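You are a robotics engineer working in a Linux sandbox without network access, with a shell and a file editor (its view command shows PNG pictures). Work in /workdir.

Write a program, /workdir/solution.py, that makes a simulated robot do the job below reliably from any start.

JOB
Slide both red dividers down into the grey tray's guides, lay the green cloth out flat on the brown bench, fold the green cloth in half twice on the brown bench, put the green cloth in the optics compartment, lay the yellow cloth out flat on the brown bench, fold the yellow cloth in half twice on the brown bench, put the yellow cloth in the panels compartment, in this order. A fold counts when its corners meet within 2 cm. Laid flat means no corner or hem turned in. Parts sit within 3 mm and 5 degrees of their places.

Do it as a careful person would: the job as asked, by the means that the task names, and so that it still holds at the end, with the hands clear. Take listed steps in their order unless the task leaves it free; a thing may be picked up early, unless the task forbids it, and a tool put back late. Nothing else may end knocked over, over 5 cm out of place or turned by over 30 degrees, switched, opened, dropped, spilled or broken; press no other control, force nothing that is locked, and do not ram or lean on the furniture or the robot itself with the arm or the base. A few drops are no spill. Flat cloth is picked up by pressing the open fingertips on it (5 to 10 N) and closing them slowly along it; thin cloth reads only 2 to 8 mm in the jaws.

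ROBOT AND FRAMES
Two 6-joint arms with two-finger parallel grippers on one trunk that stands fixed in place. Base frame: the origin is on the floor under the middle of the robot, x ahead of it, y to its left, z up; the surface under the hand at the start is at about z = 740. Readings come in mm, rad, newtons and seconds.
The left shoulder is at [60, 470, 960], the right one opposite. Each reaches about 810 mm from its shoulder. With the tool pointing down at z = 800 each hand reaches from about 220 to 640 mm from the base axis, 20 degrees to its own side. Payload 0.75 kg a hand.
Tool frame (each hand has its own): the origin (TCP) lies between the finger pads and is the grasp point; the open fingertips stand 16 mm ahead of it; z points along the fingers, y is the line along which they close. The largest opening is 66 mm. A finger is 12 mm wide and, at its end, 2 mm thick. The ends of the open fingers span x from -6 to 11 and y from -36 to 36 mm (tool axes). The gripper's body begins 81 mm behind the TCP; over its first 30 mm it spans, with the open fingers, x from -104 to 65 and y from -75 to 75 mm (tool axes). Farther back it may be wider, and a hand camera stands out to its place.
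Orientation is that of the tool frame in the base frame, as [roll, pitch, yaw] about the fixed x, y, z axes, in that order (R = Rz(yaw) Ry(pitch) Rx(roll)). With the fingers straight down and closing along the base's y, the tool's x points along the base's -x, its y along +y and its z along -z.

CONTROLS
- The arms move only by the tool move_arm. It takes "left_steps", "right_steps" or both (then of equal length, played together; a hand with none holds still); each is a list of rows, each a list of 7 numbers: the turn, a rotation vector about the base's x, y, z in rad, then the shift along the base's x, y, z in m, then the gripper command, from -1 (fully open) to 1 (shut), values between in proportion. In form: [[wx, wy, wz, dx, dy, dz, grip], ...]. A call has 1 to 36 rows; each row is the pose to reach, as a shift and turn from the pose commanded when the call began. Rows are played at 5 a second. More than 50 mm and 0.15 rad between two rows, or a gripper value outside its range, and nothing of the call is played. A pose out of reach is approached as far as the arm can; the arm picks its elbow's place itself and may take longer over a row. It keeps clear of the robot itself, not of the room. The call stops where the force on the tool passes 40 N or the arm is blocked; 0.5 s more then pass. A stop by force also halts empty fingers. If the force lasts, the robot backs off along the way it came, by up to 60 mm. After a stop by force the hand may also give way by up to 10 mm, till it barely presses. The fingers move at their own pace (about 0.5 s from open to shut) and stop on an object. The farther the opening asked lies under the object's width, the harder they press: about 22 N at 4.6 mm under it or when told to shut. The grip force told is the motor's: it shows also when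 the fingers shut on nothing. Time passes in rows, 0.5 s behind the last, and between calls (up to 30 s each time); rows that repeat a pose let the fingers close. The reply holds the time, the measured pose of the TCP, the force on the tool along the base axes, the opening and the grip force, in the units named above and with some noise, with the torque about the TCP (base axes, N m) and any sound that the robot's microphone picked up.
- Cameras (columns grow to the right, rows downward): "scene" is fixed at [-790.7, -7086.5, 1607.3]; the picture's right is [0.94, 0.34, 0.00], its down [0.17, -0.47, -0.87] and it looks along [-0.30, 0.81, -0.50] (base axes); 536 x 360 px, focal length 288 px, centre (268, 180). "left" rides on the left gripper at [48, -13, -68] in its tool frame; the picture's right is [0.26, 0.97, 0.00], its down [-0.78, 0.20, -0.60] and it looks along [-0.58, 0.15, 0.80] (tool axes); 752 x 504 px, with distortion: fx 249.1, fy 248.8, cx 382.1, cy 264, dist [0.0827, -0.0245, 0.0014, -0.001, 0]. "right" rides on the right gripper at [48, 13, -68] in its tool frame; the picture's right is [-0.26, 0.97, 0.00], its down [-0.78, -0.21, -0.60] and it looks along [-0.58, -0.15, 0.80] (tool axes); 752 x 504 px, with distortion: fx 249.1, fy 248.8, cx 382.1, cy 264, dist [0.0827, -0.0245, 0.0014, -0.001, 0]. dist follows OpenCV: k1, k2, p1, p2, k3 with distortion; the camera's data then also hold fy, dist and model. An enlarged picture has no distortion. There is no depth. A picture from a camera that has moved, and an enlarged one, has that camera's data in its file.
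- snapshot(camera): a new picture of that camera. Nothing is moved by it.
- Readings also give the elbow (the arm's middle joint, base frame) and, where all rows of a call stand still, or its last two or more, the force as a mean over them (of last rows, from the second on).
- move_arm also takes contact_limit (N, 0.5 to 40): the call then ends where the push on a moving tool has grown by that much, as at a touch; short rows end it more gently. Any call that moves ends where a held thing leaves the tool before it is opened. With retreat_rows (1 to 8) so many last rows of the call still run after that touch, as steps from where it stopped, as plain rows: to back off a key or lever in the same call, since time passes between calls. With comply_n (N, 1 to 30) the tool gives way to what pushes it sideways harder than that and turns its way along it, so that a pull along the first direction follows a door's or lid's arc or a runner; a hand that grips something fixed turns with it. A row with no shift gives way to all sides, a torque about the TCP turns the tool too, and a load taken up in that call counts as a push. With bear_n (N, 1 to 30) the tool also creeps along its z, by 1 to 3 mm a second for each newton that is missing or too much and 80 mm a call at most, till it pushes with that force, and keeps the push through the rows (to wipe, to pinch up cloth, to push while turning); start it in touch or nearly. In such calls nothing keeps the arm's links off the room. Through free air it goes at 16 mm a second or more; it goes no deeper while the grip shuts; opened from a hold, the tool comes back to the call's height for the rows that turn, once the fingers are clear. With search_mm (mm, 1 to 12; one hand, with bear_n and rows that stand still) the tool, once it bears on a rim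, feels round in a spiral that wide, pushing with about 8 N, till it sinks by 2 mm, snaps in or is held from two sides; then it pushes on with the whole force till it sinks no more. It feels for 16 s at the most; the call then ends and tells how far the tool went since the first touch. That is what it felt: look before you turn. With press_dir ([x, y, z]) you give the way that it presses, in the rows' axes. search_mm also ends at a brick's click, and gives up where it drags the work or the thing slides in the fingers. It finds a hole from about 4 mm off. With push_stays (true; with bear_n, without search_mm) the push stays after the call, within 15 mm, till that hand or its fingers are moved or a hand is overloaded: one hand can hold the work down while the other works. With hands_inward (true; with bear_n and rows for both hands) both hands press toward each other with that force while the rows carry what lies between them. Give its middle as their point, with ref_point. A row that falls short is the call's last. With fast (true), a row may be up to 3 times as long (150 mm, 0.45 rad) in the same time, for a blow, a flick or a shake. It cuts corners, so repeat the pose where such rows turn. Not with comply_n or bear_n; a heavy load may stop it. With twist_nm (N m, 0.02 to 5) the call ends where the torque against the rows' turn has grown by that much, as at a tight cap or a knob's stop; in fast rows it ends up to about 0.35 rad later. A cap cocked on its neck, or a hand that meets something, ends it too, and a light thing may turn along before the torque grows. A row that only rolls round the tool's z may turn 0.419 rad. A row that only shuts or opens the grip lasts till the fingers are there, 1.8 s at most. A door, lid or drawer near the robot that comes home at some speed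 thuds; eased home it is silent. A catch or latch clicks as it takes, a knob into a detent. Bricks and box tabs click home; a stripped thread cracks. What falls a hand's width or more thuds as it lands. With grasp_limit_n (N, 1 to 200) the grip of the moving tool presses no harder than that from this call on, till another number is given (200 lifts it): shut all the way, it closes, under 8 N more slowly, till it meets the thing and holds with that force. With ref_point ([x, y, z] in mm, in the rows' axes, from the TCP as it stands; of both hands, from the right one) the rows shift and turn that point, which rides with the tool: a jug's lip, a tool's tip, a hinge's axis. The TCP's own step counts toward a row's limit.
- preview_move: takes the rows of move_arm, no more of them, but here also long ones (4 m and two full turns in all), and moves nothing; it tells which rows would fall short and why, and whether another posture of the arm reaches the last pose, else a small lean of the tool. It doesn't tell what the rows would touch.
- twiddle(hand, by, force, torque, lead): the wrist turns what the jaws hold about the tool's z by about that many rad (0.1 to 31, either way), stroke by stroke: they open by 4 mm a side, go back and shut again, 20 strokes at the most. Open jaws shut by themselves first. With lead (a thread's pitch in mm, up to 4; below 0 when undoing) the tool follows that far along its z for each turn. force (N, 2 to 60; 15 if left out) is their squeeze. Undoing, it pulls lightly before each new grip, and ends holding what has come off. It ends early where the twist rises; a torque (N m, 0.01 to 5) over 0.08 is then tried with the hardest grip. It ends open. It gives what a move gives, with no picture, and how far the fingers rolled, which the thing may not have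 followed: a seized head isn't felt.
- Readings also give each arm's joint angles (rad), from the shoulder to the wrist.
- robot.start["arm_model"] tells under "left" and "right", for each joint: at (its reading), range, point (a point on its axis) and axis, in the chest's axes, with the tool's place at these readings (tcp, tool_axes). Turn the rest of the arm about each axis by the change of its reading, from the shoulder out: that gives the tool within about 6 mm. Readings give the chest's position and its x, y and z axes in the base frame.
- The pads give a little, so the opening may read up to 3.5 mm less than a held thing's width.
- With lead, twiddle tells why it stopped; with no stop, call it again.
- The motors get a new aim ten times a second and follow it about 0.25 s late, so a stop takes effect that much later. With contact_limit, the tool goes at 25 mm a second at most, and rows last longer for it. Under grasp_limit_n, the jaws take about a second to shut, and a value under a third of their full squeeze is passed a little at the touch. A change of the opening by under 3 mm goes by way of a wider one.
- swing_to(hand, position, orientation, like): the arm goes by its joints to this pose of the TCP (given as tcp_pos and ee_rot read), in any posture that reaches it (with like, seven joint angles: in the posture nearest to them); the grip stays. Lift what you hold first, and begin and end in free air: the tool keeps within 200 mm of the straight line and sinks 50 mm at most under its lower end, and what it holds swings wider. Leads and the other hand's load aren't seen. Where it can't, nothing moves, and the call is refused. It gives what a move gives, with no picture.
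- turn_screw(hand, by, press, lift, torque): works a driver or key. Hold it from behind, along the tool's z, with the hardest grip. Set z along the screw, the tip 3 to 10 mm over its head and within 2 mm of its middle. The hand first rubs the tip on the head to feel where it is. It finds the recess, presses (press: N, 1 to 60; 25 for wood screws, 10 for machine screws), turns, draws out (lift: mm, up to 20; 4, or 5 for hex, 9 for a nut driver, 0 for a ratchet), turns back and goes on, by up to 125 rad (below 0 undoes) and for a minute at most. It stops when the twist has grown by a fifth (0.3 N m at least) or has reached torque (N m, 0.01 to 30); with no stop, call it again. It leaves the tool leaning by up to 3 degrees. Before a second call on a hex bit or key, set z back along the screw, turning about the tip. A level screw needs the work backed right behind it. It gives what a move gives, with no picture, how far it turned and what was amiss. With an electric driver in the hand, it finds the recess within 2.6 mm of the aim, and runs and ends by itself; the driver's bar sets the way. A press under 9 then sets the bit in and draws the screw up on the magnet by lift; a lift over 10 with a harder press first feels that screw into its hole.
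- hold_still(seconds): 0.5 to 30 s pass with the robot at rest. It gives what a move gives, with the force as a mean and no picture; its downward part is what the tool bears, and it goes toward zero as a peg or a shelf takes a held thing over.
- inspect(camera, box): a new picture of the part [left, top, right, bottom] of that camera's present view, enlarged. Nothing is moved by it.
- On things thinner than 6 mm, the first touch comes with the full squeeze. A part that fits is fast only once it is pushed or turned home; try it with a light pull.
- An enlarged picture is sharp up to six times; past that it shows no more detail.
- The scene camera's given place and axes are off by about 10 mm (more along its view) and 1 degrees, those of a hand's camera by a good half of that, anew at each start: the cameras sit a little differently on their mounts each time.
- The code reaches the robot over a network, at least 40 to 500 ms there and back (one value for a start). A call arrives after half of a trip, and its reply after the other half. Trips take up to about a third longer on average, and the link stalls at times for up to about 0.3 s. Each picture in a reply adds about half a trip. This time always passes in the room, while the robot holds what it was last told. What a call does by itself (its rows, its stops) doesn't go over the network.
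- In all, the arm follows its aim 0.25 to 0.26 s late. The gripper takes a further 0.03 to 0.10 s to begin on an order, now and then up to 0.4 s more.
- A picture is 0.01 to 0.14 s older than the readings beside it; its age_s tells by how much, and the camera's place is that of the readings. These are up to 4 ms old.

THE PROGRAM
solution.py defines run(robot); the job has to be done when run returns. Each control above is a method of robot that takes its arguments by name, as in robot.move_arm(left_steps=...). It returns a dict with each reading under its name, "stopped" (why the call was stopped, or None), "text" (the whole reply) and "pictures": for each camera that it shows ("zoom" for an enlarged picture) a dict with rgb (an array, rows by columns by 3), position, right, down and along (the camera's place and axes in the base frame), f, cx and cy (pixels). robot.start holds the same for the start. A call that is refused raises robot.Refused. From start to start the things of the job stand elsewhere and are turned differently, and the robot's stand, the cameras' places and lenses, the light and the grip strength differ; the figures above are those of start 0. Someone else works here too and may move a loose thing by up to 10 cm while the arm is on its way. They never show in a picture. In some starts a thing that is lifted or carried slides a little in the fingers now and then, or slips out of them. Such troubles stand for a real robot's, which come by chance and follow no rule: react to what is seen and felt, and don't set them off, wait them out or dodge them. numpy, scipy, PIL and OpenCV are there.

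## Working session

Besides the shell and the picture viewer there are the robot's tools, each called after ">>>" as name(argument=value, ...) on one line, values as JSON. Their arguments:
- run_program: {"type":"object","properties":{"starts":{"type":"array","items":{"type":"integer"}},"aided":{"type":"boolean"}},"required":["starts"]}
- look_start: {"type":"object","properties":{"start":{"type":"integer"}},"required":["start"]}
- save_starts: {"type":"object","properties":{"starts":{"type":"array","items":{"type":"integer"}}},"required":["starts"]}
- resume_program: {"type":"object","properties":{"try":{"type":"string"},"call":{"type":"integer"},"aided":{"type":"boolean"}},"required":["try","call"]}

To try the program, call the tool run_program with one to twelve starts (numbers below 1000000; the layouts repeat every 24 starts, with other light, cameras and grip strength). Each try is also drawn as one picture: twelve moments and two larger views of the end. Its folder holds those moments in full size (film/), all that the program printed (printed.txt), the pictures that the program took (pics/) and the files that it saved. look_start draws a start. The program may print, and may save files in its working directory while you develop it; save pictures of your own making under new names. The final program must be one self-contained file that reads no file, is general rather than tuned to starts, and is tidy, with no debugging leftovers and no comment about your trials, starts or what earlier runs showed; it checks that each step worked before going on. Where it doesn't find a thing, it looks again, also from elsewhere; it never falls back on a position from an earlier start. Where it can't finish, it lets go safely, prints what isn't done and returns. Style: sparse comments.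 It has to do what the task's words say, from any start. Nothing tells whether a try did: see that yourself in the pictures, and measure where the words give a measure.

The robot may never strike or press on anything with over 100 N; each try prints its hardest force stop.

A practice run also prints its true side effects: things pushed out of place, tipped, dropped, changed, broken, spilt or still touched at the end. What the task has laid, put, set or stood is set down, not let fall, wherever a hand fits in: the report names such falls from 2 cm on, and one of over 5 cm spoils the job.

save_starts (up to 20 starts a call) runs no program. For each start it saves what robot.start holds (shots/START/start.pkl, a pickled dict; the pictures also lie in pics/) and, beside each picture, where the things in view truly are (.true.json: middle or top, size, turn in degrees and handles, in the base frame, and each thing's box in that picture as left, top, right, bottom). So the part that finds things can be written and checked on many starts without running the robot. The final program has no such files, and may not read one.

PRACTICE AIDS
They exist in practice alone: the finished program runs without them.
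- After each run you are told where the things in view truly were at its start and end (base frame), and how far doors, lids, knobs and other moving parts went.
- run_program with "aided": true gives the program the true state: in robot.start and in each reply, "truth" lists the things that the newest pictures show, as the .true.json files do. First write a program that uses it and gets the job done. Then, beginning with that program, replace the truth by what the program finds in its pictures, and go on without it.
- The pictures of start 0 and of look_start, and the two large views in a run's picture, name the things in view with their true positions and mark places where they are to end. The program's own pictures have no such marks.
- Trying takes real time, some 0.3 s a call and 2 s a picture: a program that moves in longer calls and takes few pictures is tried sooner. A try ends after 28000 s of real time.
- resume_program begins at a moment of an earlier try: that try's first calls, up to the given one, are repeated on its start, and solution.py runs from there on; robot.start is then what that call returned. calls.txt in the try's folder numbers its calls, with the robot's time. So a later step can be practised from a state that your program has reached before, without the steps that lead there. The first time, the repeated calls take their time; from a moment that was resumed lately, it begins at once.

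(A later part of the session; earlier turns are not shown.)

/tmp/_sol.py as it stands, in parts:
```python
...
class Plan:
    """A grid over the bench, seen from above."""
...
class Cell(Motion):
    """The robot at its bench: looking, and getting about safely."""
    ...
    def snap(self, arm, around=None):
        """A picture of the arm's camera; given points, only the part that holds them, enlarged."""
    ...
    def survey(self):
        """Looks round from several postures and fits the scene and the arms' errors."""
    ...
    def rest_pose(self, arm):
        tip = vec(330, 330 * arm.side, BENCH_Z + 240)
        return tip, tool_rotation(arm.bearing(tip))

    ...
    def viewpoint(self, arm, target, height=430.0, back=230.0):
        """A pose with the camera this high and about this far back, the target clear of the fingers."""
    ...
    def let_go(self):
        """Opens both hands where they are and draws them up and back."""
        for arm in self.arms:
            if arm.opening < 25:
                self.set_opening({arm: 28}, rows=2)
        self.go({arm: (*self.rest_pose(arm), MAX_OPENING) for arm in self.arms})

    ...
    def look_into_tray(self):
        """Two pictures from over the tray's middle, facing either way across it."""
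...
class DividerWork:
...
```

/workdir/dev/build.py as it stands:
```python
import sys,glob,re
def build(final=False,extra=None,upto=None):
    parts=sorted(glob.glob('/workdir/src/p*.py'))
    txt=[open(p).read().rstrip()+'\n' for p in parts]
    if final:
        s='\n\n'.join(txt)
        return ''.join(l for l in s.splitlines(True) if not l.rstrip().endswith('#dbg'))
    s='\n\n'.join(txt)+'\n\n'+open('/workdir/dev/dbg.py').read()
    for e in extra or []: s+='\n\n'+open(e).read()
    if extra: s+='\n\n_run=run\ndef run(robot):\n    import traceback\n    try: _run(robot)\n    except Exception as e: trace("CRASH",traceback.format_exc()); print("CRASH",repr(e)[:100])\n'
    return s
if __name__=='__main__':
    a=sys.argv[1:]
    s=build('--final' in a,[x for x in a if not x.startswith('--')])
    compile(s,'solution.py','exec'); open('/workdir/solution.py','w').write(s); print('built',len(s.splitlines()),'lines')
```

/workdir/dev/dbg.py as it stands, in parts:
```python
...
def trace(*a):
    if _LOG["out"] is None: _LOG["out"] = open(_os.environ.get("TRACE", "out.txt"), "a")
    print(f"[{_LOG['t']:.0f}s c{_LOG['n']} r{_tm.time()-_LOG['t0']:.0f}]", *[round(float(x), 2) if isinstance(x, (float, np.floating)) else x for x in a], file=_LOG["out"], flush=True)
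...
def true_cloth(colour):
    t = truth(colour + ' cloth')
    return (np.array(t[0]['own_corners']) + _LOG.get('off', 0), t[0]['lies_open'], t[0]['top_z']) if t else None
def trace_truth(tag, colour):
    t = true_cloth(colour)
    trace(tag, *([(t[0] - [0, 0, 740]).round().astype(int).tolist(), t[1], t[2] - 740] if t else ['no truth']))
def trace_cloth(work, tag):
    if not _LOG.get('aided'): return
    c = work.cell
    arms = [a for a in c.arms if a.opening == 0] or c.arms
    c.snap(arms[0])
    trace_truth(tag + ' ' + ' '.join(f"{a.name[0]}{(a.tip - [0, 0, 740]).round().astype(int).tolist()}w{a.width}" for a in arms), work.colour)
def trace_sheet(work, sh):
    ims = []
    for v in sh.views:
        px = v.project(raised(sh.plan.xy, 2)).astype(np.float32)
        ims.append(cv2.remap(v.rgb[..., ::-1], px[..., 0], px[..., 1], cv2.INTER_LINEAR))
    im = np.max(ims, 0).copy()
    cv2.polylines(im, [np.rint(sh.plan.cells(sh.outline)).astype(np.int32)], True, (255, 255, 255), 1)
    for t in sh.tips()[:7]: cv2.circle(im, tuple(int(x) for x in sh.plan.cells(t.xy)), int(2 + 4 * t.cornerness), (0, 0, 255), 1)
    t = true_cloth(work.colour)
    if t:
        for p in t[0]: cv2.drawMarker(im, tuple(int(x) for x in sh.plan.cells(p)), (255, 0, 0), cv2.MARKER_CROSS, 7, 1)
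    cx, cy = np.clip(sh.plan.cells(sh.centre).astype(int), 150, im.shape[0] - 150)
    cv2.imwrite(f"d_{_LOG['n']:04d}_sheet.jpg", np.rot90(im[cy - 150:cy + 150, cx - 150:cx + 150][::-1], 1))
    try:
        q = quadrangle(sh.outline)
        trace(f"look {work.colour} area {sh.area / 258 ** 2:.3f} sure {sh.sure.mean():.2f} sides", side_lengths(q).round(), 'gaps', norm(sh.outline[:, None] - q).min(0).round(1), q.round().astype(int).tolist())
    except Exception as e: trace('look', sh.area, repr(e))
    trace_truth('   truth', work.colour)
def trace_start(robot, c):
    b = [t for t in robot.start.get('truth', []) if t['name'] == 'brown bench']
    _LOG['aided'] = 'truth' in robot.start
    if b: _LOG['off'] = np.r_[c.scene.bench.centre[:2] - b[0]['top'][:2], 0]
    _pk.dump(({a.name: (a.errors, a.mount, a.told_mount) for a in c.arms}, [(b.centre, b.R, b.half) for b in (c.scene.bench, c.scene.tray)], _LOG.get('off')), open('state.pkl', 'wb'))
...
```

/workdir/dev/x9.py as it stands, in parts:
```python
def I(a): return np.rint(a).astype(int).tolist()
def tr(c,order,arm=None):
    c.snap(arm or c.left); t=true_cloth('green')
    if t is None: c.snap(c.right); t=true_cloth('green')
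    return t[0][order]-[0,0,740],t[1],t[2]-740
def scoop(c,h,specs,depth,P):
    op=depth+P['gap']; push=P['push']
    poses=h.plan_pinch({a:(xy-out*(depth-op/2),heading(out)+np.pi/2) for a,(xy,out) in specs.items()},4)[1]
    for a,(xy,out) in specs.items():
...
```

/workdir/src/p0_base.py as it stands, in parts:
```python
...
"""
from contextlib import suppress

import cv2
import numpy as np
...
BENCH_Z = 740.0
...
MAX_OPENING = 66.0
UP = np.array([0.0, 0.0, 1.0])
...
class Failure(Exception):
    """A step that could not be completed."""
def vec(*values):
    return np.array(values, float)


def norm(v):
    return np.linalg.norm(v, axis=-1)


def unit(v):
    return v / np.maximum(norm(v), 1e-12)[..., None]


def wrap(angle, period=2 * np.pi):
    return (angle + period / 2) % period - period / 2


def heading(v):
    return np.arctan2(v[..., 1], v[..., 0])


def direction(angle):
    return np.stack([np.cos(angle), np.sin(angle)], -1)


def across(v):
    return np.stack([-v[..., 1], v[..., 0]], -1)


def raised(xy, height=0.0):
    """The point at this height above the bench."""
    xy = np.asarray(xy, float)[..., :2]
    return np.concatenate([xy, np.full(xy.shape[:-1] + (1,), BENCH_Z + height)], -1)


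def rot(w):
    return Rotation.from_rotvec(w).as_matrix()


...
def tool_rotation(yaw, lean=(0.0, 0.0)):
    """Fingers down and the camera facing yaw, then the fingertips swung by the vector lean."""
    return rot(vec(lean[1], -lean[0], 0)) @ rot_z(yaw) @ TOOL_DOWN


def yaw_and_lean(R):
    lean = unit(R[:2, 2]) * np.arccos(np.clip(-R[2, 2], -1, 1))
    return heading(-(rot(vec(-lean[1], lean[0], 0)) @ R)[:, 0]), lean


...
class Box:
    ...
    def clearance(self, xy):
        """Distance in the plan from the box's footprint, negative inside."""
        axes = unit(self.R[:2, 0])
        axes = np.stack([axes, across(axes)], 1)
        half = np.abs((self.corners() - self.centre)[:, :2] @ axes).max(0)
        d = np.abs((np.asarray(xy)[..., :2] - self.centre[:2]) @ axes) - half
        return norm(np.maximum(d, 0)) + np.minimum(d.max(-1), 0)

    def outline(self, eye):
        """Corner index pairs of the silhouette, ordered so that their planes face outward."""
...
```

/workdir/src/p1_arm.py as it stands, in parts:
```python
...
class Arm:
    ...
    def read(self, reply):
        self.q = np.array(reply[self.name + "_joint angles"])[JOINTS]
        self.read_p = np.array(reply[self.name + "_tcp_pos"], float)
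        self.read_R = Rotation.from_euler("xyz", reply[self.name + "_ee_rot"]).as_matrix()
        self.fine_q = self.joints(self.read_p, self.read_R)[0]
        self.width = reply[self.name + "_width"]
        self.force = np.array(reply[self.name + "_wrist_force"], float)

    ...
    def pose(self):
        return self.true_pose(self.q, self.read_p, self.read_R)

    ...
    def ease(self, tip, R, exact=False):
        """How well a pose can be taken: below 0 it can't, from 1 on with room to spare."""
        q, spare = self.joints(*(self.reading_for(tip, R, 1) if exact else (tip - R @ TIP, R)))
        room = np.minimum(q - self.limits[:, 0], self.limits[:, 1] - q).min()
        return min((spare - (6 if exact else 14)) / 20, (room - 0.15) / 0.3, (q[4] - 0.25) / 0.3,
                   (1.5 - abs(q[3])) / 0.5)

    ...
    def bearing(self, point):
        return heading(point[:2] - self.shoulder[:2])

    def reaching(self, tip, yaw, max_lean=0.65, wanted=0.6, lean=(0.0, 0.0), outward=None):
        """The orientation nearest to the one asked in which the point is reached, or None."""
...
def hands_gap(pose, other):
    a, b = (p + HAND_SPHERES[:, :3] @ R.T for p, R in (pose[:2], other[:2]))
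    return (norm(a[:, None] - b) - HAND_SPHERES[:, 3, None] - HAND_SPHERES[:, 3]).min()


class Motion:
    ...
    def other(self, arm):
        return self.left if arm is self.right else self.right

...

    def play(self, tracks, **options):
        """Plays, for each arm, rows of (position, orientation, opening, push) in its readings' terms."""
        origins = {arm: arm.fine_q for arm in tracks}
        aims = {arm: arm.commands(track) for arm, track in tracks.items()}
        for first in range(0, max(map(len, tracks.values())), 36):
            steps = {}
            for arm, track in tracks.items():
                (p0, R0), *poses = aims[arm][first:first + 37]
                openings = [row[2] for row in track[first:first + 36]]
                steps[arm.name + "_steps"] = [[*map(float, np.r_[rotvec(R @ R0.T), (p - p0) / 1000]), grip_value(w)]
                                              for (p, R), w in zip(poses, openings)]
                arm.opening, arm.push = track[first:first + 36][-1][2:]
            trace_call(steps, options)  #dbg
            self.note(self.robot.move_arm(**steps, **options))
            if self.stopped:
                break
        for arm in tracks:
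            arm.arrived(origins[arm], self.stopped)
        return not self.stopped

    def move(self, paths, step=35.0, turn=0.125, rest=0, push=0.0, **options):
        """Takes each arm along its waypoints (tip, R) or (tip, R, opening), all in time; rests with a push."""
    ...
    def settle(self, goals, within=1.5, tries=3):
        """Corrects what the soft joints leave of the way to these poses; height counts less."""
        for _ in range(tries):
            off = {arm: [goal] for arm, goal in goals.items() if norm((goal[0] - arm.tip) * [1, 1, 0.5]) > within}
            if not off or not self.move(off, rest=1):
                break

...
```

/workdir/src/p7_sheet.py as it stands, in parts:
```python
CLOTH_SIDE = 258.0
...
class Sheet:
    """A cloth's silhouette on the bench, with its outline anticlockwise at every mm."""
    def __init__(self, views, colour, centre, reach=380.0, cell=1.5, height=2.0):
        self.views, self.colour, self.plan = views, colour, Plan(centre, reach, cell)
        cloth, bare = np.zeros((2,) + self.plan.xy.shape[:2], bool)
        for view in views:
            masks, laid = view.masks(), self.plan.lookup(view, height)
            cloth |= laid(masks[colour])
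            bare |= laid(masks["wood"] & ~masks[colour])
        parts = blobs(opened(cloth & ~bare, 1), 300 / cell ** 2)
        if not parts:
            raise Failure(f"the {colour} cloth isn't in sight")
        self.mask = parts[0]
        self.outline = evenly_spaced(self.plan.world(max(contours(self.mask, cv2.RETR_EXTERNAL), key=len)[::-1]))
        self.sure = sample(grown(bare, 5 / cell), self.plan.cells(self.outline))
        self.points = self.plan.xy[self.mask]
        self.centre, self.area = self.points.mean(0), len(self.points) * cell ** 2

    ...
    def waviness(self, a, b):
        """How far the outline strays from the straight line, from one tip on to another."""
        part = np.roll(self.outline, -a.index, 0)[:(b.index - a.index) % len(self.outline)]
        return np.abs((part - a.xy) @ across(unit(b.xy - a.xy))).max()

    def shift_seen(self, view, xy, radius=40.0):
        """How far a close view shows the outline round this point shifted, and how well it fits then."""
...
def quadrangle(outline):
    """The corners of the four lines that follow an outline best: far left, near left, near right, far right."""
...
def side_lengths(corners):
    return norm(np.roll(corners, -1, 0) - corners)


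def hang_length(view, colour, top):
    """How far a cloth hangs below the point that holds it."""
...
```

```bash
cd /workdir && cp src/p8_hands.py dev/old_p8.py && cp src/p9_cloth.py dev/old_p9.py && python3 - <<'EOF'
s=open('src/p1_arm.py').read()
old=s[s.index("    def play(self, tracks, **options):"):s.index("        origins = {arm: arm.fine_q for arm in tracks}")]
new='''    def play(self, tracks, **options):
        """Plays, for each arm, rows of (position, orientation, opening, push) in its readings' terms.

        Cloth that shifts in the fingers can end a call as if it had left them; the rows then go on.
        """
        for _ in range(5):
            if self.send(tracks, **options) or "left the tool" not in self.stopped:
                break
            done = np.argmin(np.sum([[norm(row[0] - arm.read_p) + abs(row[2] - arm.width) for row in track]
                                     for arm, track in tracks.items()], 0))
            tracks = {arm: track[done:] for arm, track in tracks.items()}
        return not self.stopped

    def send(self, tracks, **options):
'''
s=s.replace(old,new)
open('src/p1_arm.py','w').write(s)
EOF
cat > src/p8_hands.py <<'EOF'
PINCH_PUSH = 7.0
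SCOOP_GAP = 8.0
SCOOP_TILT = 0.06


class Grip:
    """A way to take cloth: the open fingers stand either side of xy, along the line jaw.

    In a scoop the finger that jaw points to stands on the bare bench and pushes the edge, with
    all its layers, against the other one. Fingers that both stand on cloth take its top layer.
    """

    def __init__(self, xy, jaw, opening, strictness=1.0, scoops=False):
        self.xy, self.jaw, self.opening, self.strictness, self.scoops = xy, jaw, opening, strictness, scoops


def scoop(edge, outward, depth):
    return Grip(edge - outward * (depth - SCOOP_GAP) / 2, outward, depth + SCOOP_GAP, 3.5, True)


def tip_grip(tip):
    return Grip(tip.xy - 15 * tip.outward, across(tip.outward), 38)


def top_grip(tip):
    return Grip(tip.xy - 38 * tip.outward, across(tip.outward), 42, 0.5)


class Hands:
    """The ways of taking, carrying and laying down cloth."""

    def __init__(self, cell):
        self.cell = cell

    def grip_poses(self, arm, grip):
        """Costs and poses with the jaws level, as near to the grip's line as the reach allows."""
        tip, facing, options = raised(grip.xy), heading(across(grip.jaw)), []
        for yaw in facing + np.arange(24) * np.pi / 12:
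            for lean in (0, 0.15, -0.15, 0.3, -0.3, 0.45, -0.45, 0.6, -0.6):
                cost = grip.strictness * abs(wrap(yaw - facing, np.pi)) + 1.5 * abs(lean) \
                    + 0.15 * abs(wrap(yaw - arm.bearing(tip)))
                R = tool_rotation(yaw, lean * direction(yaw))
                if cost < 3 and min(arm.ease(tip, R), arm.ease(tip + 30 * UP, R)) > 0.25 \
                        and self.clear_of_tray(tip, R, grip.opening):
                    options.append((cost, tip, R))
        return sorted(options, key=lambda option: option[0])

    def clear_of_tray(self, tip, R, opening):
        fingers = tip + np.array([[x, side * (opening / 2 + y), z] for side in (1, -1)
                                  for x, y, z in ((5, 2, 0), (-5, 2, 0), (-20, 17, -38), (13, 17, -38))]) @ R.T
        gaps = self.cell.scene.tray.clearance(fingers)
        return gaps.min() > 4 or gaps.max() < -8

    def plan(self, grips):
        """The cost of the best poses for these grips that keep the hands apart, and the poses; or None."""
        left, right = (self.grip_poses(arm, grips[arm])[:40] if arm in grips
                       else [(0, *self.cell.rest_pose(arm))] for arm in self.cell.arms)
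        for a, b in sorted(((a, b) for a in left for b in right), key=lambda pair: pair[0][0] + pair[1][0]):
            if hands_gap(a[1:], b[1:]) > 25:
                poses = {self.cell.left: a[1:], self.cell.right: b[1:]}
                return a[0] + b[0], {arm: poses[arm] for arm in grips}
        return None

    def take(self, grips, sheet=None, floor=0.0):
        """Presses the open fingertips down, closes them and lifts a little.

        Given the sheet, a close look first makes sure that it still lies as it did.
        """
        cell, plan = self.cell, self.plan(grips)
        if not plan:
            raise Failure("the cloth is out of reach")
        poses, slides = {}, {}
        for arm, (tip, R) in plan[1].items():
            outward = grips[arm].scoops * np.sign(R[:2, 1] @ grips[arm].jaw) * R[:, 1]
            poses[arm] = tip + floor * UP, rot(SCOOP_TILT * np.cross(UP, outward)) @ R
            slides[arm] = -outward * grips[arm].opening / 2

        def above(height):
            return {arm: (tip + height * UP, R, grips[arm].opening) for arm, (tip, R) in poses.items()}

        cell.go({arm: cell.rest_pose(arm) for arm in cell.arms} | above(30), height=90, rest=1)
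        for arm, (tip, R) in poses.items() if sheet else ():
            shift, misfit = sheet.shift_seen(cell.snap(arm), tip[:2])
            trace("shift", shift, misfit)  #dbg
            if misfit > 4 or norm(shift) > 12:
                raise Failure("the cloth has moved")
            poses[arm] = tip + np.r_[shift, 0], R
        cell.move({arm: [pose] for arm, pose in above(12).items()}, step=14, rest=1)
        cell.settle(above(12), within=1.3, tries=2)
        cell.move({arm: [(tip + (2 + 5 * norm(R[:2, 2])) * UP, R)] for arm, (tip, R) in poses.items()},
                  step=5, rest=2, push=PINCH_PUSH)
        rows = max(int(grip.opening / (2.7 if grip.scoops else 5)) for grip in grips.values())
        shares = np.minimum(np.arange(1, rows + 3) / rows, 1)
        cell.play({arm: [(arm.read_p + share * slides[arm], arm.read_R, (1 - share) * grip.opening, PINCH_PUSH)
                         for share in shares] for arm, grip in grips.items()})
        trace("closed", [((arm.tip - poses[arm][0] - slides[arm]).round(1).tolist(), arm.width) for arm in poses])  #dbg
        cell.move({arm: [(tip + 1.2 * slides[arm] + 20 * UP, R)] for arm, (tip, R) in poses.items()}, step=7, rest=1)
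        trace("took", [(arm.name[0], arm.width, int(np.degrees(yaw_and_lean(R)[0])), round(norm(yaw_and_lean(R)[1]), 2)) for arm, (tip, R) in poses.items()])  #dbg
        self.check_hold(grips)

    @staticmethod
    def holds(arm):
        return arm.opening == 0 and arm.width > 0.5

    def check_hold(self, arms):
        for arm in arms:
            if not self.holds(arm):
                raise Failure(f"the {arm.name} hand doesn't hold the cloth")

    @staticmethod
    def held_pose(arm, tip, yaw, lean=(0.0, 0.0), wanted=0.6):
        R = arm.reaching(tip, yaw, max_lean=0.95, lean=lean, wanted=wanted)
        if R is None:
            raise Failure(f"the cloth is out of the {arm.name} hand's reach")
        return tip, R

    def release(self, arms, outward, sweep=20.0):
        """Opens toward the held edge, then wipes it over while rising."""
        paths, outward = {}, np.r_[outward, 0]
        for arm in arms:
            tip, R = arm.pose
            opened_at = tip + 9 * outward + 2 * UP
            paths[arm] = [(opened_at, R, 20)] + [self.held_pose(arm, opened_at + sweep * outward + rise * UP,
                                                                *yaw_and_lean(R), wanted=0.3) for rise in (12, 60)]
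        self.cell.move({arm: path[:1] for arm, path in paths.items()}, step=3.5, rest=1)
        self.cell.move({arm: path[1:] for arm, path in paths.items()}, step=11)

    def pair_poses(self, middle, span, yaws, turn=0.0, lean=(0.0, 0.0)):
        """Both hands this far apart, the left one at left when turn is 0, their fingers leaning inward."""
        way = across(direction(turn))
        return {arm: self.held_pose(arm, middle + np.r_[way, 0] * arm.side * span / 2, yaws[arm],
                                    np.array(lean) - way * arm.side * np.interp(span, [140, 230], [0.5, 0.2]))
                for arm in self.cell.arms}

    def move_pair(self, steps, **options):
        self.cell.move({arm: [poses[arm] for poses in steps] for arm in self.cell.arms}, **options)

    def lift_pair(self, middle):
        """Carries what both hands hold to hang across the robot's front; gives the hands' yaws there."""
        left, right = arms = self.cell.arms
        start, span = (left.tip + right.tip) / 2, norm(left.tip - right.tip)
        turn = wrap(heading(left.tip - right.tip) - np.pi / 2)
        now = {arm: arm.bearing(arm.tip) + wrap(yaw_and_lean(arm.pose[1])[0] - arm.bearing(arm.tip)) for arm in arms}
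        rise = {arm: self.held_pose(arm, raised(arm.tip, 70), *yaw_and_lean(arm.pose[1])) for arm in arms}
        for kept in (1, 0.6, 0.3, 0):
            yaws = {arm: arm.side * np.clip(arm.side * kept * (now[arm] - turn), -2.4, 0.9) for arm in arms}
            with suppress(Failure):
                steps = [self.pair_poses(start + (middle - start) * vec(share, share, high), span,
                                         {arm: now[arm] + share * (yaws[arm] - now[arm]) for arm in arms}, turn * (1 - share))
                         for share, high in ((0.15, 0.6), (0.45, 0.9), (0.75, 1), (1, 1))]
                self.move_pair([rise] + steps, step=26)
                trace("lifted", kept, np.degrees([turn, *yaws.values()]).round(), span, left.width, right.width)  #dbg
                return yaws
        raise Failure("the hands can't lift the cloth together")

    def stretch(self):
        """Draws the hands apart step by step till the cloth holds them back."""
        left, right = arms = self.cell.arms
        way, span = unit(left.tip - right.tip), norm(left.tip - right.tip)
        for _ in range(14):
            self.cell.move({arm: [(arm.tip + arm.side * 9 * way, arm.pose[1])] for arm in arms}, step=5)
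            before, span = span, norm(left.tip - right.tip)
            if span - before < 9 or span > 1.45 * CLOTH_SIDE or not all(map(self.holds, arms)):
                break
        self.cell.move({arm: [(arm.tip - arm.side * (18 - span + before) / 2 * way, arm.pose[1])] for arm in arms})
        trace("stretch", span, norm(left.tip - right.tip), left.width, right.width)  #dbg
EOF
cat > src/p9_cloth.py <<'EOF'
CORNER_INSET = 22.0
# How deep a hem, the doubled cloth's end and the folded cloth are scooped, and how far they then stand out of the hand.
HEM_DEPTH, HEM_OVERHANG = 24.0, 13.0
END_DEPTH, END_OVERHANG = 30.0, 20.0
PACK_DEPTH, PACK_OVERHANG = 34.0, 22.0
END_SHARE = 0.5


class ClothWork:
    """Spreads, folds and stows one cloth."""

    def __init__(self, cell, colour, views):
        self.cell, self.colour, self.hands = cell, colour, Hands(cell)
        self.edge = cell.scene.bench.corners()[:, 0].min()
        self.where = Sheet(views, colour, cell.scene.bench.centre, reach=(400, 650), cell=4, height=10).centre
        self.random = np.random.default_rng(0)

    def beside_tray(self, width):
        """The y nearest to the robot's middle at which something this wide lies clear of the tray."""
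        return max(self.cell.scene.tray.corners()[:, 1].max() + 25 + width / 2, 0)

    @property
    def place(self):
        """The middle of the flat cloth."""
        return vec(max(self.edge + 17, 272) + CLOTH_SIDE / 2, self.beside_tray(CLOTH_SIDE))

    def look(self, reach=230):
        """The cloth as both cameras see it from above."""
        cell = self.cell
        for _ in range(3):
            target = raised(self.where)
            cell.go({arm: (*cell.viewpoint(arm, target), MAX_OPENING) for arm in cell.arms}, rest=1)
            around = raised(self.where + reach * direction(np.arange(8) * np.pi / 4))
            sheet = Sheet([cell.snap(arm, around if reach < 400 else None) for arm in cell.arms], self.colour, self.where)
            inside = norm(sheet.outline - self.where).max() < reach + 10
            self.where = sheet.centre
            if inside or sheet.sure.mean() > 0.97:
                break
            reach = 400
        trace_sheet(self, sheet)  #dbg
        return sheet

    def on_bench(self, xy):
        return self.cell.scene.bench.clearance(xy) < -20 and xy[0] > 262

    def choose_pair(self, sheet, doubt):
        """Grips at the two tips that are most likely the ends of one hem."""
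        tips, options = [tip for tip in sheet.tips() if sheet.sure[tip.index]][:7], []
        for a, b in permutations(tips, 2):
            length, stray = norm(b.xy - a.xy), sheet.waviness(a, b)
            along, grips = unit(b.xy - a.xy), [tip_grip(a), tip_grip(b)]
            worth = (0.4 + 0.6 * length / CLOTH_SIDE) * (length > 130)
            if stray < 14 and abs(length - CLOTH_SIDE) < 24:
                worth = 5 - (stray + abs(length - CLOTH_SIDE)) / 20 - 2 * np.abs(vec(a.angle, b.angle) - 1.65).max()
                if min(a.angle, b.angle) > 1.2 and (sheet.cover > 0.7 or self.random.random() > 3 * doubt):
                    grips = [scoop(xy, -across(along), HEM_DEPTH)
                             for xy in (a.xy + CORNER_INSET * along, b.xy - CORNER_INSET * along)]
                elif sheet.cover < 0.7:
                    # A square corner of a doubled cloth may be two corners.
                    grips = [top_grip(tip) if tip.angle > 1.2 else tip_grip(tip) for tip in (a, b)]
            worth *= a.cornerness * b.cornerness * np.exp(doubt * self.random.normal())
            if worth > 0 and all(self.on_bench(grip.xy) for grip in grips):
                options.append((worth, grips, length))
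        for worth, grips, length in sorted(options, key=lambda option: -option[0])[:10]:
            choices = [dict(zip(self.cell.arms, order)) for order in (grips, grips[::-1])
                       if unit(order[0].xy - order[1].xy)[1] > -0.35]
            plans = [(plan[0], choice) for choice in choices for plan in [self.hands.plan(choice)] if plan]
            if plans:
                trace("pair", worth, length, [(g.xy.round().tolist(), g.opening) for g in grips])  #dbg
                return min(plans, key=lambda plan: plan[0])[1]
        return None

    def lay(self, grips, sheet):
        """Lifts the cloth with both hands and lays it down toward the robot."""
        cell, hands = self.cell, self.hands
        by_hem = grips[cell.left].scoops
        hands.take(grips, sheet if by_hem else None)
        trace_cloth(self, "took")  #dbg
        near = self.place[0] - CLOTH_SIDE / 2 + HEM_OVERHANG if by_hem else max(self.edge + 55, 300)
        far = self.place[0] + CLOTH_SIDE / 2 + 40
        yaws = hands.lift_pair(raised((far, self.place[1]), CLOTH_SIDE + 5))
        hands.check_hold(grips)
        if by_hem:
            yaws = {arm: yaw - wrap(yaw - np.pi / 2, np.pi) for arm, yaw in yaws.items()}
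        else:
            hands.stretch()
            hands.check_hold(grips)
        span = norm(cell.left.tip - cell.right.tip)
        y = self.beside_tray(span + 2 * CORNER_INSET)
        way = [(far, CLOTH_SIDE + 5, 0), (far - 35, CLOTH_SIDE - 35, 0), (far - 150, 110, 0.3), (near + 45, 40, 0.6),
               (near + 15, 16, 0.6), (near, 10, 0.6)]
        hands.move_pair([hands.pair_poses(raised((x, y), height), span, yaws, lean=(lean, 0)) for x, height, lean in way],
                        step=18, rest=1)
        trace_cloth(self, "laid")  #dbg
        hands.release(cell.arms, vec(-1, 0), 12)
        self.where = vec(self.place[0], y)

    def lift_by_tip(self, sheet, arm, missed=0):
        """Takes a tip with one hand, or a heap by its middle, and lifts the cloth clear of the bench."""
        tips = sorted(sheet.tips(), key=lambda tip: -tip.cornerness * norm(tip.xy - sheet.centre) * self.random.uniform(1, 1.3))
        grips = [(top_grip if missed % 2 or tip.angle > 1.3 else tip_grip)(tip) for tip in tips]
        heap = [Grip(xy, across(direction(arm.bearing(xy))), 60, 0.3)
                for xy in [sheet.centre] + [(sheet.centre + tip.xy) / 2 for tip in tips]]
        for grip in heap + grips if missed > 1 else grips + heap:
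            if self.on_bench(grip.xy) and self.hands.plan({arm: grip}):
                break
        else:
            raise Failure(f"the {self.colour} cloth is out of reach")
        self.hands.take({arm: grip})
        inward = arm.shoulder[:2] + direction(arm.bearing(arm.tip)) * np.clip(norm((arm.tip - arm.shoulder)[:2]), 330, 560)
        inward[0] = max(inward[0], self.edge + 60)
        self.cell.move({arm: [self.hands.held_pose(arm, raised(arm.tip, 170), *yaw_and_lean(arm.pose[1])),
                              self.hands.held_pose(arm, raised(inward, 365), arm.bearing(arm.tip))]}, step=30)
        self.hands.check_hold([arm])

    def draw_out(self, arm):
        """Lays the cloth that hangs from this hand out in a line that both hands reach."""
        cell, hands, way = self.cell, self.hands, vec(0, arm.side)
        start = vec(self.place[0] - 5, self.beside_tray(200) - 85 if arm is cell.left else self.beside_tray(400) + 130)
        top = raised(start, 365)
        cell.move({arm: [hands.held_pose(arm, raised(arm.tip, 365), arm.bearing(arm.tip)), hands.held_pose(arm, top, arm.bearing(top))],
                   cell.other(arm): [(*cell.viewpoint(cell.other(arm), raised(start, 110), height=300, back=350), MAX_OPENING)]},
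                  step=30, rest=3)
        hands.check_hold([arm])
        length = np.clip(hang_length(cell.snap(cell.other(arm)), self.colour, arm.tip), 170, 360)
        trace("hang", length)  #dbg
        path = [(0, min(length + 15, 365)), (25, length - 20), (0.6 * length, 0.42 * length), (length, 30), (length + 25, 8)]
        cell.move({arm: [hands.held_pose(arm, raised(start + way * far, height), arm.bearing(start), -0.4 * way * far / length)
                         for far, height in path]}, step=22, rest=1)
        hands.release([arm], way)
        self.where = start + way * (length / 2 + 25)

    def make_room(self, other_cloth):
        """Moves this cloth out of the way of the work on the other one."""
        cell, arm = self.cell, self.cell.left
        zones = [Box(raised(self.place), np.eye(3), [165, 175, 1]), Box(raised(self.place + [-20, 140]), np.eye(3), [90, 200, 1])]
        for attempt in range(5):
            sheet = self.look()
            if min(zone.clearance(sheet.outline).min() for zone in zones) > 15 - 10 * attempt:
                return
            grid = Plan(cell.scene.bench.centre, (350, 600), 15).xy.reshape(-1, 2)
            grid = grid[np.abs(norm(grid - arm.shoulder[:2]) - 490) < 130]
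            room = np.min([zone.clearance(grid) for zone in zones]
                          + [norm(grid - other_cloth) - 90, -cell.scene.bench.clearance(grid)], 0)
            goal = grid[np.argmax(np.minimum(room, 150) - 0.05 * norm(grid - self.place))]
            trace("park", goal, room.max())  #dbg
            try:
                self.lift_by_tip(sheet, arm, attempt)
                cell.move({arm: [self.hands.held_pose(arm, raised(goal, height), arm.bearing(goal))
                                 for height in (365, 365, 365, 200, 20)]}, step=22, rest=1)
                self.where = goal
            except Failure as failure:
                trace("FAIL", failure)  #dbg
            self.put_down()

    def lies_flat(self, sheet):
        corners = quadrangle(sheet.outline)
        gaps = norm(sheet.outline[:, None] - corners).min(0)
        return sheet.cover > 0.955 and np.abs(side_lengths(corners) - CLOTH_SIDE).max() < 10 and gaps.max() < 7 \
            and norm(sheet.centre - self.place) < 25

    def spread(self):
        """Lifts and lays the cloth till it lies flat."""
        cell, best, stale, missed = self.cell, 0.0, 0, 0
        for _ in range(24):
            sheet = self.look()
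            if sheet.cover > 0.9 and self.lies_flat(sheet):
                return sheet
            best, stale = (sheet.cover, 0) if sheet.cover > best + 0.03 else (best, stale + 1)
            overhangs = cell.scene.bench.clearance(sheet.outline).max() > -3 and sheet.cover < 0.8
            try:
                grips = None if overhangs or stale > 3 or sheet.cover < 0.27 else self.choose_pair(sheet, 0.12 * stale)
                if grips:
                    self.lay(grips, sheet)
                else:
                    arm = cell.left if sheet.centre[1] > -60 else cell.right
                    self.lift_by_tip(sheet, arm, missed + overhangs)
                    self.draw_out(arm)
                    best = 0.0
                missed = 0
            except Failure as failure:
                trace("FAIL", failure)  #dbg
                missed += 1
                self.put_down()
        raise Failure(f"the {self.colour} cloth doesn't lie flat")

    def put_down(self):
        """Lowers whatever the hands hold to the bench, and lets go."""
        cell, hands = self.cell, self.hands
        holding = [arm for arm in cell.arms if hands.holds(arm)]
        with suppress(Failure):
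            if len(holding) == 1 and holding[0].tip[2] > BENCH_Z + 150:
                return self.draw_out(holding[0])
        if holding:
            self.where = np.mean([arm.tip[:2] for arm in holding], 0)
            with suppress(Failure):
                cell.move({arm: [hands.held_pose(arm, raised(arm.tip, 14), *yaw_and_lean(arm.pose[1]))] for arm in holding}, step=22)
        cell.let_go()

    def turn_over(self, goals, lean):
        """Carries the held edge in an arc, like a page, till the hands are at these points; lets go there."""
        cell, hands, paths = self.cell, self.hands, {}
        for arm, goal in goals.items():
            start, (yaw, leaning) = arm.tip[:2], yaw_and_lean(arm.pose[1])
            way, half = unit(goal - start), norm(goal - start) / 2
            mirrored = yaw - 2 * wrap(yaw - heading(across(way)), np.pi)
            last = np.clip(leaning @ across(way), -0.3, 0.3) * across(way) - lean * way
            arc = [(0.125, 0.35 * half), (0.3, 0.58 * half), (0.5, 0.8 * half), (0.7, 0.58 * half), (0.875, 0.33 * half), (1, 10)]
            paths[arm] = [hands.held_pose(arm, raised(start + share * (goal - start), height), yaw + share * (mirrored - yaw),
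                                          leaning + share * (last - leaning), wanted=0.3) for share, height in arc]
        cell.move(paths, step=14, rest=1)
        hands.check_hold(goals)
        cell.settle({arm: path[-1] for arm, path in paths.items()}, within=2, tries=1)
        trace_cloth(self, "turned")  #dbg
        hands.release(goals, way)

    def first_fold(self, sheet):
        """Lays the far hem on the near one."""
        far_left, near_left, near_right, far_right = quadrangle(sheet.outline)
        far, near = unit(far_left - far_right), unit(near_left - near_right)
        left, right = self.cell.arms
        self.hands.take({left: scoop(far_left - CORNER_INSET * far, -across(far), HEM_DEPTH),
                         right: scoop(far_right + CORNER_INSET * far, -across(far), HEM_DEPTH)}, sheet)
        trace_cloth(self, "took")  #dbg
        self.turn_over({left: near_left - CORNER_INSET * near - HEM_OVERHANG * across(near),
                        right: near_right + CORNER_INSET * near - HEM_OVERHANG * across(near)}, 0.6)
        self.where = (near_left + near_right) / 2 - across(near) * CLOTH_SIDE / 4

    def second_fold(self, sheet):
        """Draws the doubled cloth within the left hand's reach and lays its left end on the right one."""
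        cell, arm = self.cell, self.cell.left
        far_left, near_left, near_right, far_right = quadrangle(sheet.outline)
        outward = unit(near_left + far_left - near_right - far_right)
        self.hands.take({arm: scoop(near_left + END_SHARE * (far_left - near_left), outward, END_DEPTH)}, sheet)
        trace_cloth(self, "took")  #dbg
        goal = near_right + END_SHARE * (far_right - near_right) + END_OVERHANG * outward
        draw = next(d for d in range(0, 200, 10) if norm(goal + d * outward - arm.shoulder[:2]) < 590)
        if draw:
            cell.move({arm: [(raised(arm.tip[:2] + (draw + 10) * outward, 20), arm.pose[1])]}, step=10, rest=1)
            trace_cloth(self, f"drawn {draw}")  #dbg
        self.turn_over({arm: goal + draw * outward}, 0.0)
        self.where = goal + (draw + CLOTH_SIDE / 4 - END_OVERHANG) * outward

    def stow(self, sheet, goal):
        """Takes the folded cloth by its far edge and lays it into the compartment."""
        cell, hands, arm = self.cell, self.hands, self.cell.right
        far_left, _, _, far_right = quadrangle(sheet.outline)
        outward, way = across(unit(far_right - far_left)), -cell.scene.tray.R[:2, 1] * np.sign(cell.scene.tray.R[1, 1])
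        hands.take({arm: scoop((far_left + far_right) / 2, outward, PACK_DEPTH)}, sheet)
        trace_cloth(self, "took")  #dbg
        start, (yaw, lean) = arm.tip[:2], yaw_and_lean(arm.pose[1])
        length, turned = CLOTH_SIDE / 2 - PACK_OVERHANG, yaw + wrap(heading(way) - heading(outward))
        end = goal + way * (CLOTH_SIDE / 4 - PACK_OVERHANG)
        over = end - way * (length + 10)
        path = [(start - outward * 0.3 * length, 0.6 * length, yaw, lean), (start - outward * 0.7 * length, length + 15, yaw, lean),
                (start - outward * 0.7 * length, length + 60, yaw, lean), (over, length + 60, turned, 0 * way), (over, length + 15, turned, 0 * way)]
        cell.move({arm: [hands.held_pose(arm, raised(xy, height), *turn) for xy, height, *turn in path]}, step=16, rest=2)
        trace_cloth(self, "hanging")  #dbg
        hands.check_hold([arm])
        path = [(over + way * 15, length - 10, 0), (end - way * 0.45 * length, 0.5 * length, 0.2), (end - way * 8, 28, 0.35), (end, 17, 0.35)]
        cell.move({arm: [hands.held_pose(arm, raised(xy, height), turned, -way * lean) for xy, height, lean in path]}, step=10, rest=1)
        trace_cloth(self, "laid")  #dbg
        hands.release([arm], way, 0)
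EOF
python3 - <<'EOF'
s=open('/workdir/src/p0_base.py').read()
s=s.replace("from contextlib import suppress\n","from contextlib import suppress\nfrom itertools import permutations\n")
open('/workdir/src/p0_base.py','w').write(s)
s=open('/workdir/src/p7_sheet.py').read()
s=s.replace("self.centre, self.area = self.points.mean(0), len(self.points) * cell ** 2","self.centre, self.cover = self.points.mean(0), len(self.points) * (cell / CLOTH_SIDE) ** 2")
open('/workdir/src/p7_sheet.py','w').write(s)
s=open('/workdir/dev/dbg.py').read()
s=s.replace("{sh.area / 258 ** 2:.3f}","{sh.cover:.3f}").replace("sh.area, repr","sh.cover, repr")
s+='''
def I(a): return np.rint(a).astype(int).tolist()
def spread_of(colour):
    t = true_cloth(colour)
    if t is None: return 'no truth'
    p = t[0]; d = norm(p[:, None] - p)
    return f"max {d.max():.0f} pairs {np.sort(d[np.triu_indices(4, 1)])[:2].round()} open {t[1]} top {t[2] - 740}"
'''
open('/workdir/dev/dbg.py','w').write(s)
EOF
cat > dev/x10.py <<'EOF'
def run(robot):
    c=Cell(robot); views=c.survey(); trace_start(robot,c)
    views=[views[i] for i in (0,1,8,9,14,15,16,17)]
    DividerWork(c,views).run()
    c.let_go()
    g,y=ClothWork(c,'green',views),ClothWork(c,'yellow',views)
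    y.make_room(g.where)
    for k,w in enumerate((g,y)):
        sheet=w.spread(); trace('RES flat',spread_of(w.colour))
        try:
            w.first_fold(sheet); sheet=w.look(190); trace('RES F1',spread_of(w.colour))
            w.second_fold(sheet); sheet=w.look(150); trace('RES F2',spread_of(w.colour))
            t=c.scene.tray; goal=sorted([t.centre[:2]+s*112*t.R[:2,0] for s in (1,-1)],key=lambda p:p[0])[k]
            w.stow(sheet,goal); c.look_into_tray(); trace('RES stow',spread_of(w.colour)); trace_truth('END '+str(I(goal)),w.colour)
        except Failure as f: trace('RES FAIL',f); w.put_down(); return
    c.let_go()
EOF
python3 dev/build.py dev/x10.py
```

```text
built 2000 lines
```

>>> run_program(starts=[0,1,2,3,4,5], aided=true)

```text
start 0: the program ran to its end; ended at 971 s after 527 calls; force stops 0; side effects: none; picture: runs/033_start0/film.png
truly, at the start (base frame, mm): divider middle [439.0, 32.0, 762.0], turned -54.0 degrees; divider middle [332.0, -16.0, 762.0], turned 86.0 degrees; green cloth middle [424.0, 390.0, 760.0], its own corners [[414.0, 370.0, 741.0], [377.0, 331.0, 744.0], [416.0, 279.0, 756.0], [491.0, 452.0, 741.0]], 30% lying open; brown bench top [635.0, 50.0, 740.0], turned -90.0 degrees; yellow cloth middle [626.0, 289.0, 758.0], its own corners [[574.0, 374.0, 743.0], [599.0, 297.0, 741.0], [616.0, 204.0, 741.0], [611.0, 346.0, 760.0]], 22% lying open; panels compartment top [639.0, -260.0, 744.0], turned -90.0 degrees; cloth tray middle [527.0, -260.0, 757.0], turned -90.0 degrees
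truly, at the end (base frame, mm): divider middle [506.0, -260.0, 766.0], turned -90.0 degrees; divider middle [548.0, -259.0, 766.0], turned 90.0 degrees; green cloth middle [361.0, 70.0, 745.0], its own corners [[307.0, -112.0, 751.0], [423.0, 63.0, 756.0], [335.0, 264.0, 750.0], [457.0, 58.0, 741.0]], 43% lying open; brown bench top [635.0, 50.0, 740.0], turned -90.0 degrees; yellow cloth middle [626.0, 289.0, 758.0], its own corners [[574.0, 374.0, 743.0], [599.0, 297.0, 741.0], [616.0, 204.0, 741.0], [611.0, 346.0, 760.0]], 22% lying open; cloth tray middle [527.0, -260.0, 757.0], turned -90.0 degrees
CRASH Failure("the green cloth doesn't lie flat")

start 1: the program ran to its end; ended at 942 s after 474 calls; force stops 2, the hardest at 40 N; side effects: none; picture: runs/033_start1/film.png
truly, at the start (base frame, mm): divider middle [394.0, -157.0, 762.0], turned 166.0 degrees; divider middle [550.0, -75.0, 762.0], turned -170.0 degrees; green cloth middle [341.0, 162.0, 758.0], its own corners [[331.0, 151.0, 740.0], [301.0, 97.0, 749.0], [329.0, 117.0, 776.0], [384.0, 235.0, 741.0]], 27% lying open; brown bench top [585.0, -100.0, 740.0], turned -90.0 degrees; optics compartment top [365.0, -410.0, 744.0], turned -90.0 degrees; yellow cloth middle [532.0, 215.0, 762.0], its own corners [[502.0, 321.0, 741.0], [490.0, 219.0, 741.0], [473.0, 172.0, 741.0], [595.0, 140.0, 743.0]], 23% lying open; panels compartment top [589.0, -410.0, 744.0], turned -90.0 degrees
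truly, at the end (base frame, mm): divider middle [498.0, -410.0, 766.0], turned 90.0 degrees; divider middle [456.0, -410.0, 766.0], turned 90.0 degrees; green cloth middle [404.0, -14.0, 742.0], its own corners [[282.0, -133.0, 757.0], [529.0, -126.0, 762.0], [523.0, 127.0, 741.0], [268.0, 107.0, 742.0]], 95% lying open; brown bench top [585.0, -100.0, 740.0], turned -90.0 degrees; optics compartment top [364.0, -410.0, 744.0], turned -90.0 degrees; yellow cloth middle [674.0, 307.0, 762.0], its own corners [[569.0, 299.0, 741.0], [641.0, 288.0, 740.0], [642.0, 300.0, 741.0], [717.0, 358.0, 742.0]], 17% lying open; cloth tray middle [476.0, -410.0, 757.0], turned -90.0 degrees
CRASH Failure("the green cloth doesn't lie flat")

start 2: the program ran to its end; ended at 746 s after 431 calls; force stops 0; side effects: none; picture: runs/033_start2/film.png
truly, at the start (base frame, mm): divider middle [332.0, 27.0, 762.0], turned -128.0 degrees; divider middle [565.0, 40.0, 762.0], turned 172.0 degrees; green cloth middle [329.0, 439.0, 757.0], its own corners [[324.0, 431.0, 740.0], [302.0, 369.0, 769.0], [338.0, 326.0, 742.0], [394.0, 522.0, 742.0]], 29% lying open; brown bench top [585.0, 100.0, 740.0], turned -90.0 degrees; optics compartment top [365.0, -210.0, 744.0], turned -90.0 degrees; yellow cloth middle [524.0, 314.0, 759.0], its own corners [[449.0, 371.0, 745.0], [516.0, 328.0, 740.0], [550.0, 214.0, 741.0], [478.0, 325.0, 759.0]], 24% lying open; panels compartment top [589.0, -210.0, 744.0], turned -90.0 degrees
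truly, at the end (base frame, mm): divider middle [499.0, -209.0, 766.0], turned -90.0 degrees; divider middle [457.0, -210.0, 766.0], turned 90.0 degrees; green cloth middle [327.0, 244.0, 758.0], its own corners [[300.0, 240.0, 740.0], [272.0, 261.0, 741.0], [315.0, 237.0, 793.0], [371.0, 210.0, 741.0]], 15% lying open; brown bench top [585.0, 100.0, 740.0], turned -90.0 degrees; optics compartment top [365.0, -210.0, 744.0], turned -90.0 degrees; yellow cloth middle [618.0, 307.0, 757.0], its own corners [[583.0, 363.0, 753.0], [672.0, 332.0, 741.0], [623.0, 337.0, 741.0], [602.0, 371.0, 743.0]], 21% lying open; panels compartment top [589.0, -210.0, 744.0], turned -90.0 degrees; cloth tray middle [477.0, -210.0, 757.0], turned -90.0 degrees
CRASH Failure("the green cloth doesn't lie flat")

start 3: the program ran to its end; ended at 812 s after 440 calls; force stops 0; side effects: none; picture: runs/033_start3/film.png
truly, at the start (base frame, mm): divider middle [328.0, -45.0, 762.0], turned 97.0 degrees; divider middle [509.0, -60.0, 762.0], turned -122.0 degrees; green cloth middle [331.0, 352.0, 758.0], its own corners [[328.0, 333.0, 740.0], [302.0, 270.0, 762.0], [346.0, 247.0, 746.0], [390.0, 421.0, 741.0]], 29% lying open; brown bench top [585.0, 0.0, 740.0], turned -90.0 degrees; optics compartment top [365.0, -310.0, 744.0], turned -90.0 degrees; yellow cloth middle [601.0, 262.0, 758.0], its own corners [[512.0, 333.0, 741.0], [565.0, 268.0, 741.0], [595.0, 176.0, 741.0], [687.0, 203.0, 745.0]], 23% lying open; panels compartment top [589.0, -310.0, 744.0], turned -90.0 degrees; cloth tray middle [477.0, -310.0, 757.0], turned -90.0 degrees
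truly, at the end (base frame, mm): divider middle [497.0, -311.0, 766.0], turned 90.0 degrees; divider middle [455.0, -310.0, 766.0], turned -90.0 degrees; green cloth middle [366.0, 10.0, 751.0], its own corners [[244.0, -106.0, 743.0], [420.0, 27.0, 746.0], [391.0, -12.0, 743.0], [457.0, -23.0, 741.0]], 29% lying open; brown bench top [585.0, 0.0, 740.0], turned -90.0 degrees; optics compartment top [364.0, -310.0, 744.0], turned -90.0 degrees; yellow cloth middle [663.0, 301.0, 754.0], its own corners [[622.0, 320.0, 766.0], [660.0, 340.0, 743.0], [627.0, 311.0, 741.0], [704.0, 248.0, 741.0]], 21% lying open; panels compartment top [588.0, -310.0, 744.0], turned -90.0 degrees; cloth tray middle [476.0, -310.0, 757.0], turned -90.0 degrees
CRASH Failure("the green cloth doesn't lie flat")

start 4: the program ran to its end; ended at 750 s after 401 calls; force stops 0; side effects: none; picture: runs/033_start4/film.png
truly, at the start (base frame, mm): divider middle [348.0, -4.0, 762.0], turned 78.0 degrees; divider middle [535.0, -49.0, 762.0], turned 160.0 degrees; green cloth middle [342.0, 351.0, 758.0], its own corners [[341.0, 342.0, 740.0], [301.0, 293.0, 761.0], [333.0, 328.0, 807.0], [436.0, 407.0, 741.0]], 26% lying open; brown bench top [585.0, 0.0, 740.0], turned -90.0 degrees; optics compartment top [365.0, -310.0, 744.0], turned -90.0 degrees; yellow cloth middle [586.0, 267.0, 756.0], its own corners [[526.0, 355.0, 746.0], [574.0, 286.0, 740.0], [597.0, 140.0, 741.0], [635.0, 279.0, 750.0]], 22% lying open; panels compartment top [589.0, -310.0, 744.0], turned -90.0 degrees; cloth tray middle [477.0, -310.0, 757.0], turned -90.0 degrees
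truly, at the end (base frame, mm): divider middle [498.0, -310.0, 766.0], turned 90.0 degrees; divider middle [456.0, -309.0, 766.0], turned 90.0 degrees; green cloth middle [366.0, -12.0, 743.0], its own corners [[214.0, -77.0, 733.0], [295.0, 140.0, 745.0], [537.0, 54.0, 749.0], [405.0, -136.0, 741.0]], 88% lying open; brown bench top [585.0, 0.0, 740.0], turned -90.0 degrees; optics compartment top [365.0, -310.0, 744.0], turned -90.0 degrees; yellow cloth middle [586.0, 267.0, 756.0], its own corners [[526.0, 355.0, 746.0], [574.0, 286.0, 740.0], [597.0, 140.0, 741.0], [635.0, 279.0, 750.0]], 22% lying open; panels compartment top [589.0, -310.0, 744.0], turned -90.0 degrees; cloth tray middle [477.0, -310.0, 757.0], turned -90.0 degrees
CRASH Failure("the green cloth doesn't lie flat")

start 5: the program ran to its end; ended at 1174 s after 511 calls; force stops 0; side effects: none; picture: runs/033_start5/film.png
truly, at the start (base frame, mm): divider middle [350.0, -11.0, 762.0], turned 100.0 degrees; divider middle [544.0, 9.0, 762.0], turned -57.0 degrees; green cloth middle [362.0, 260.0, 754.0], its own corners [[398.0, 247.0, 741.0], [339.0, 186.0, 745.0], [367.0, 155.0, 776.0], [389.0, 316.0, 741.0]], 25% lying open; brown bench top [635.0, -50.0, 740.0], turned -90.0 degrees; optics compartment top [415.0, -360.0, 744.0], turned -90.0 degrees; yellow cloth middle [605.0, 224.0, 762.0], its own corners [[532.0, 294.0, 741.0], [577.0, 220.0, 741.0], [592.0, 141.0, 741.0], [662.0, 143.0, 745.0]], 21% lying open; cloth tray middle [527.0, -360.0, 757.0], turned -90.0 degrees
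truly, at the end (base frame, mm): divider middle [547.0, -360.0, 766.0], turned 90.0 degrees; divider middle [505.0, -360.0, 766.0], turned -90.0 degrees; green cloth middle [357.0, -13.0, 745.0], its own corners [[358.0, -199.0, 749.0], [422.0, -8.0, 757.0], [323.0, 177.0, 745.0], [427.0, -8.0, 741.0]], 37% lying open; brown bench top [635.0, -50.0, 740.0], turned -90.0 degrees; yellow cloth middle [669.0, 360.0, 754.0], its own corners [[654.0, 327.0, 768.0], [631.0, 309.0, 742.0], [643.0, 317.0, 741.0], [728.0, 435.0, 741.0]], 19% lying open; cloth tray middle [526.0, -360.0, 757.0], turned -90.0 degrees
CRASH Failure("the green cloth doesn't lie flat")
```

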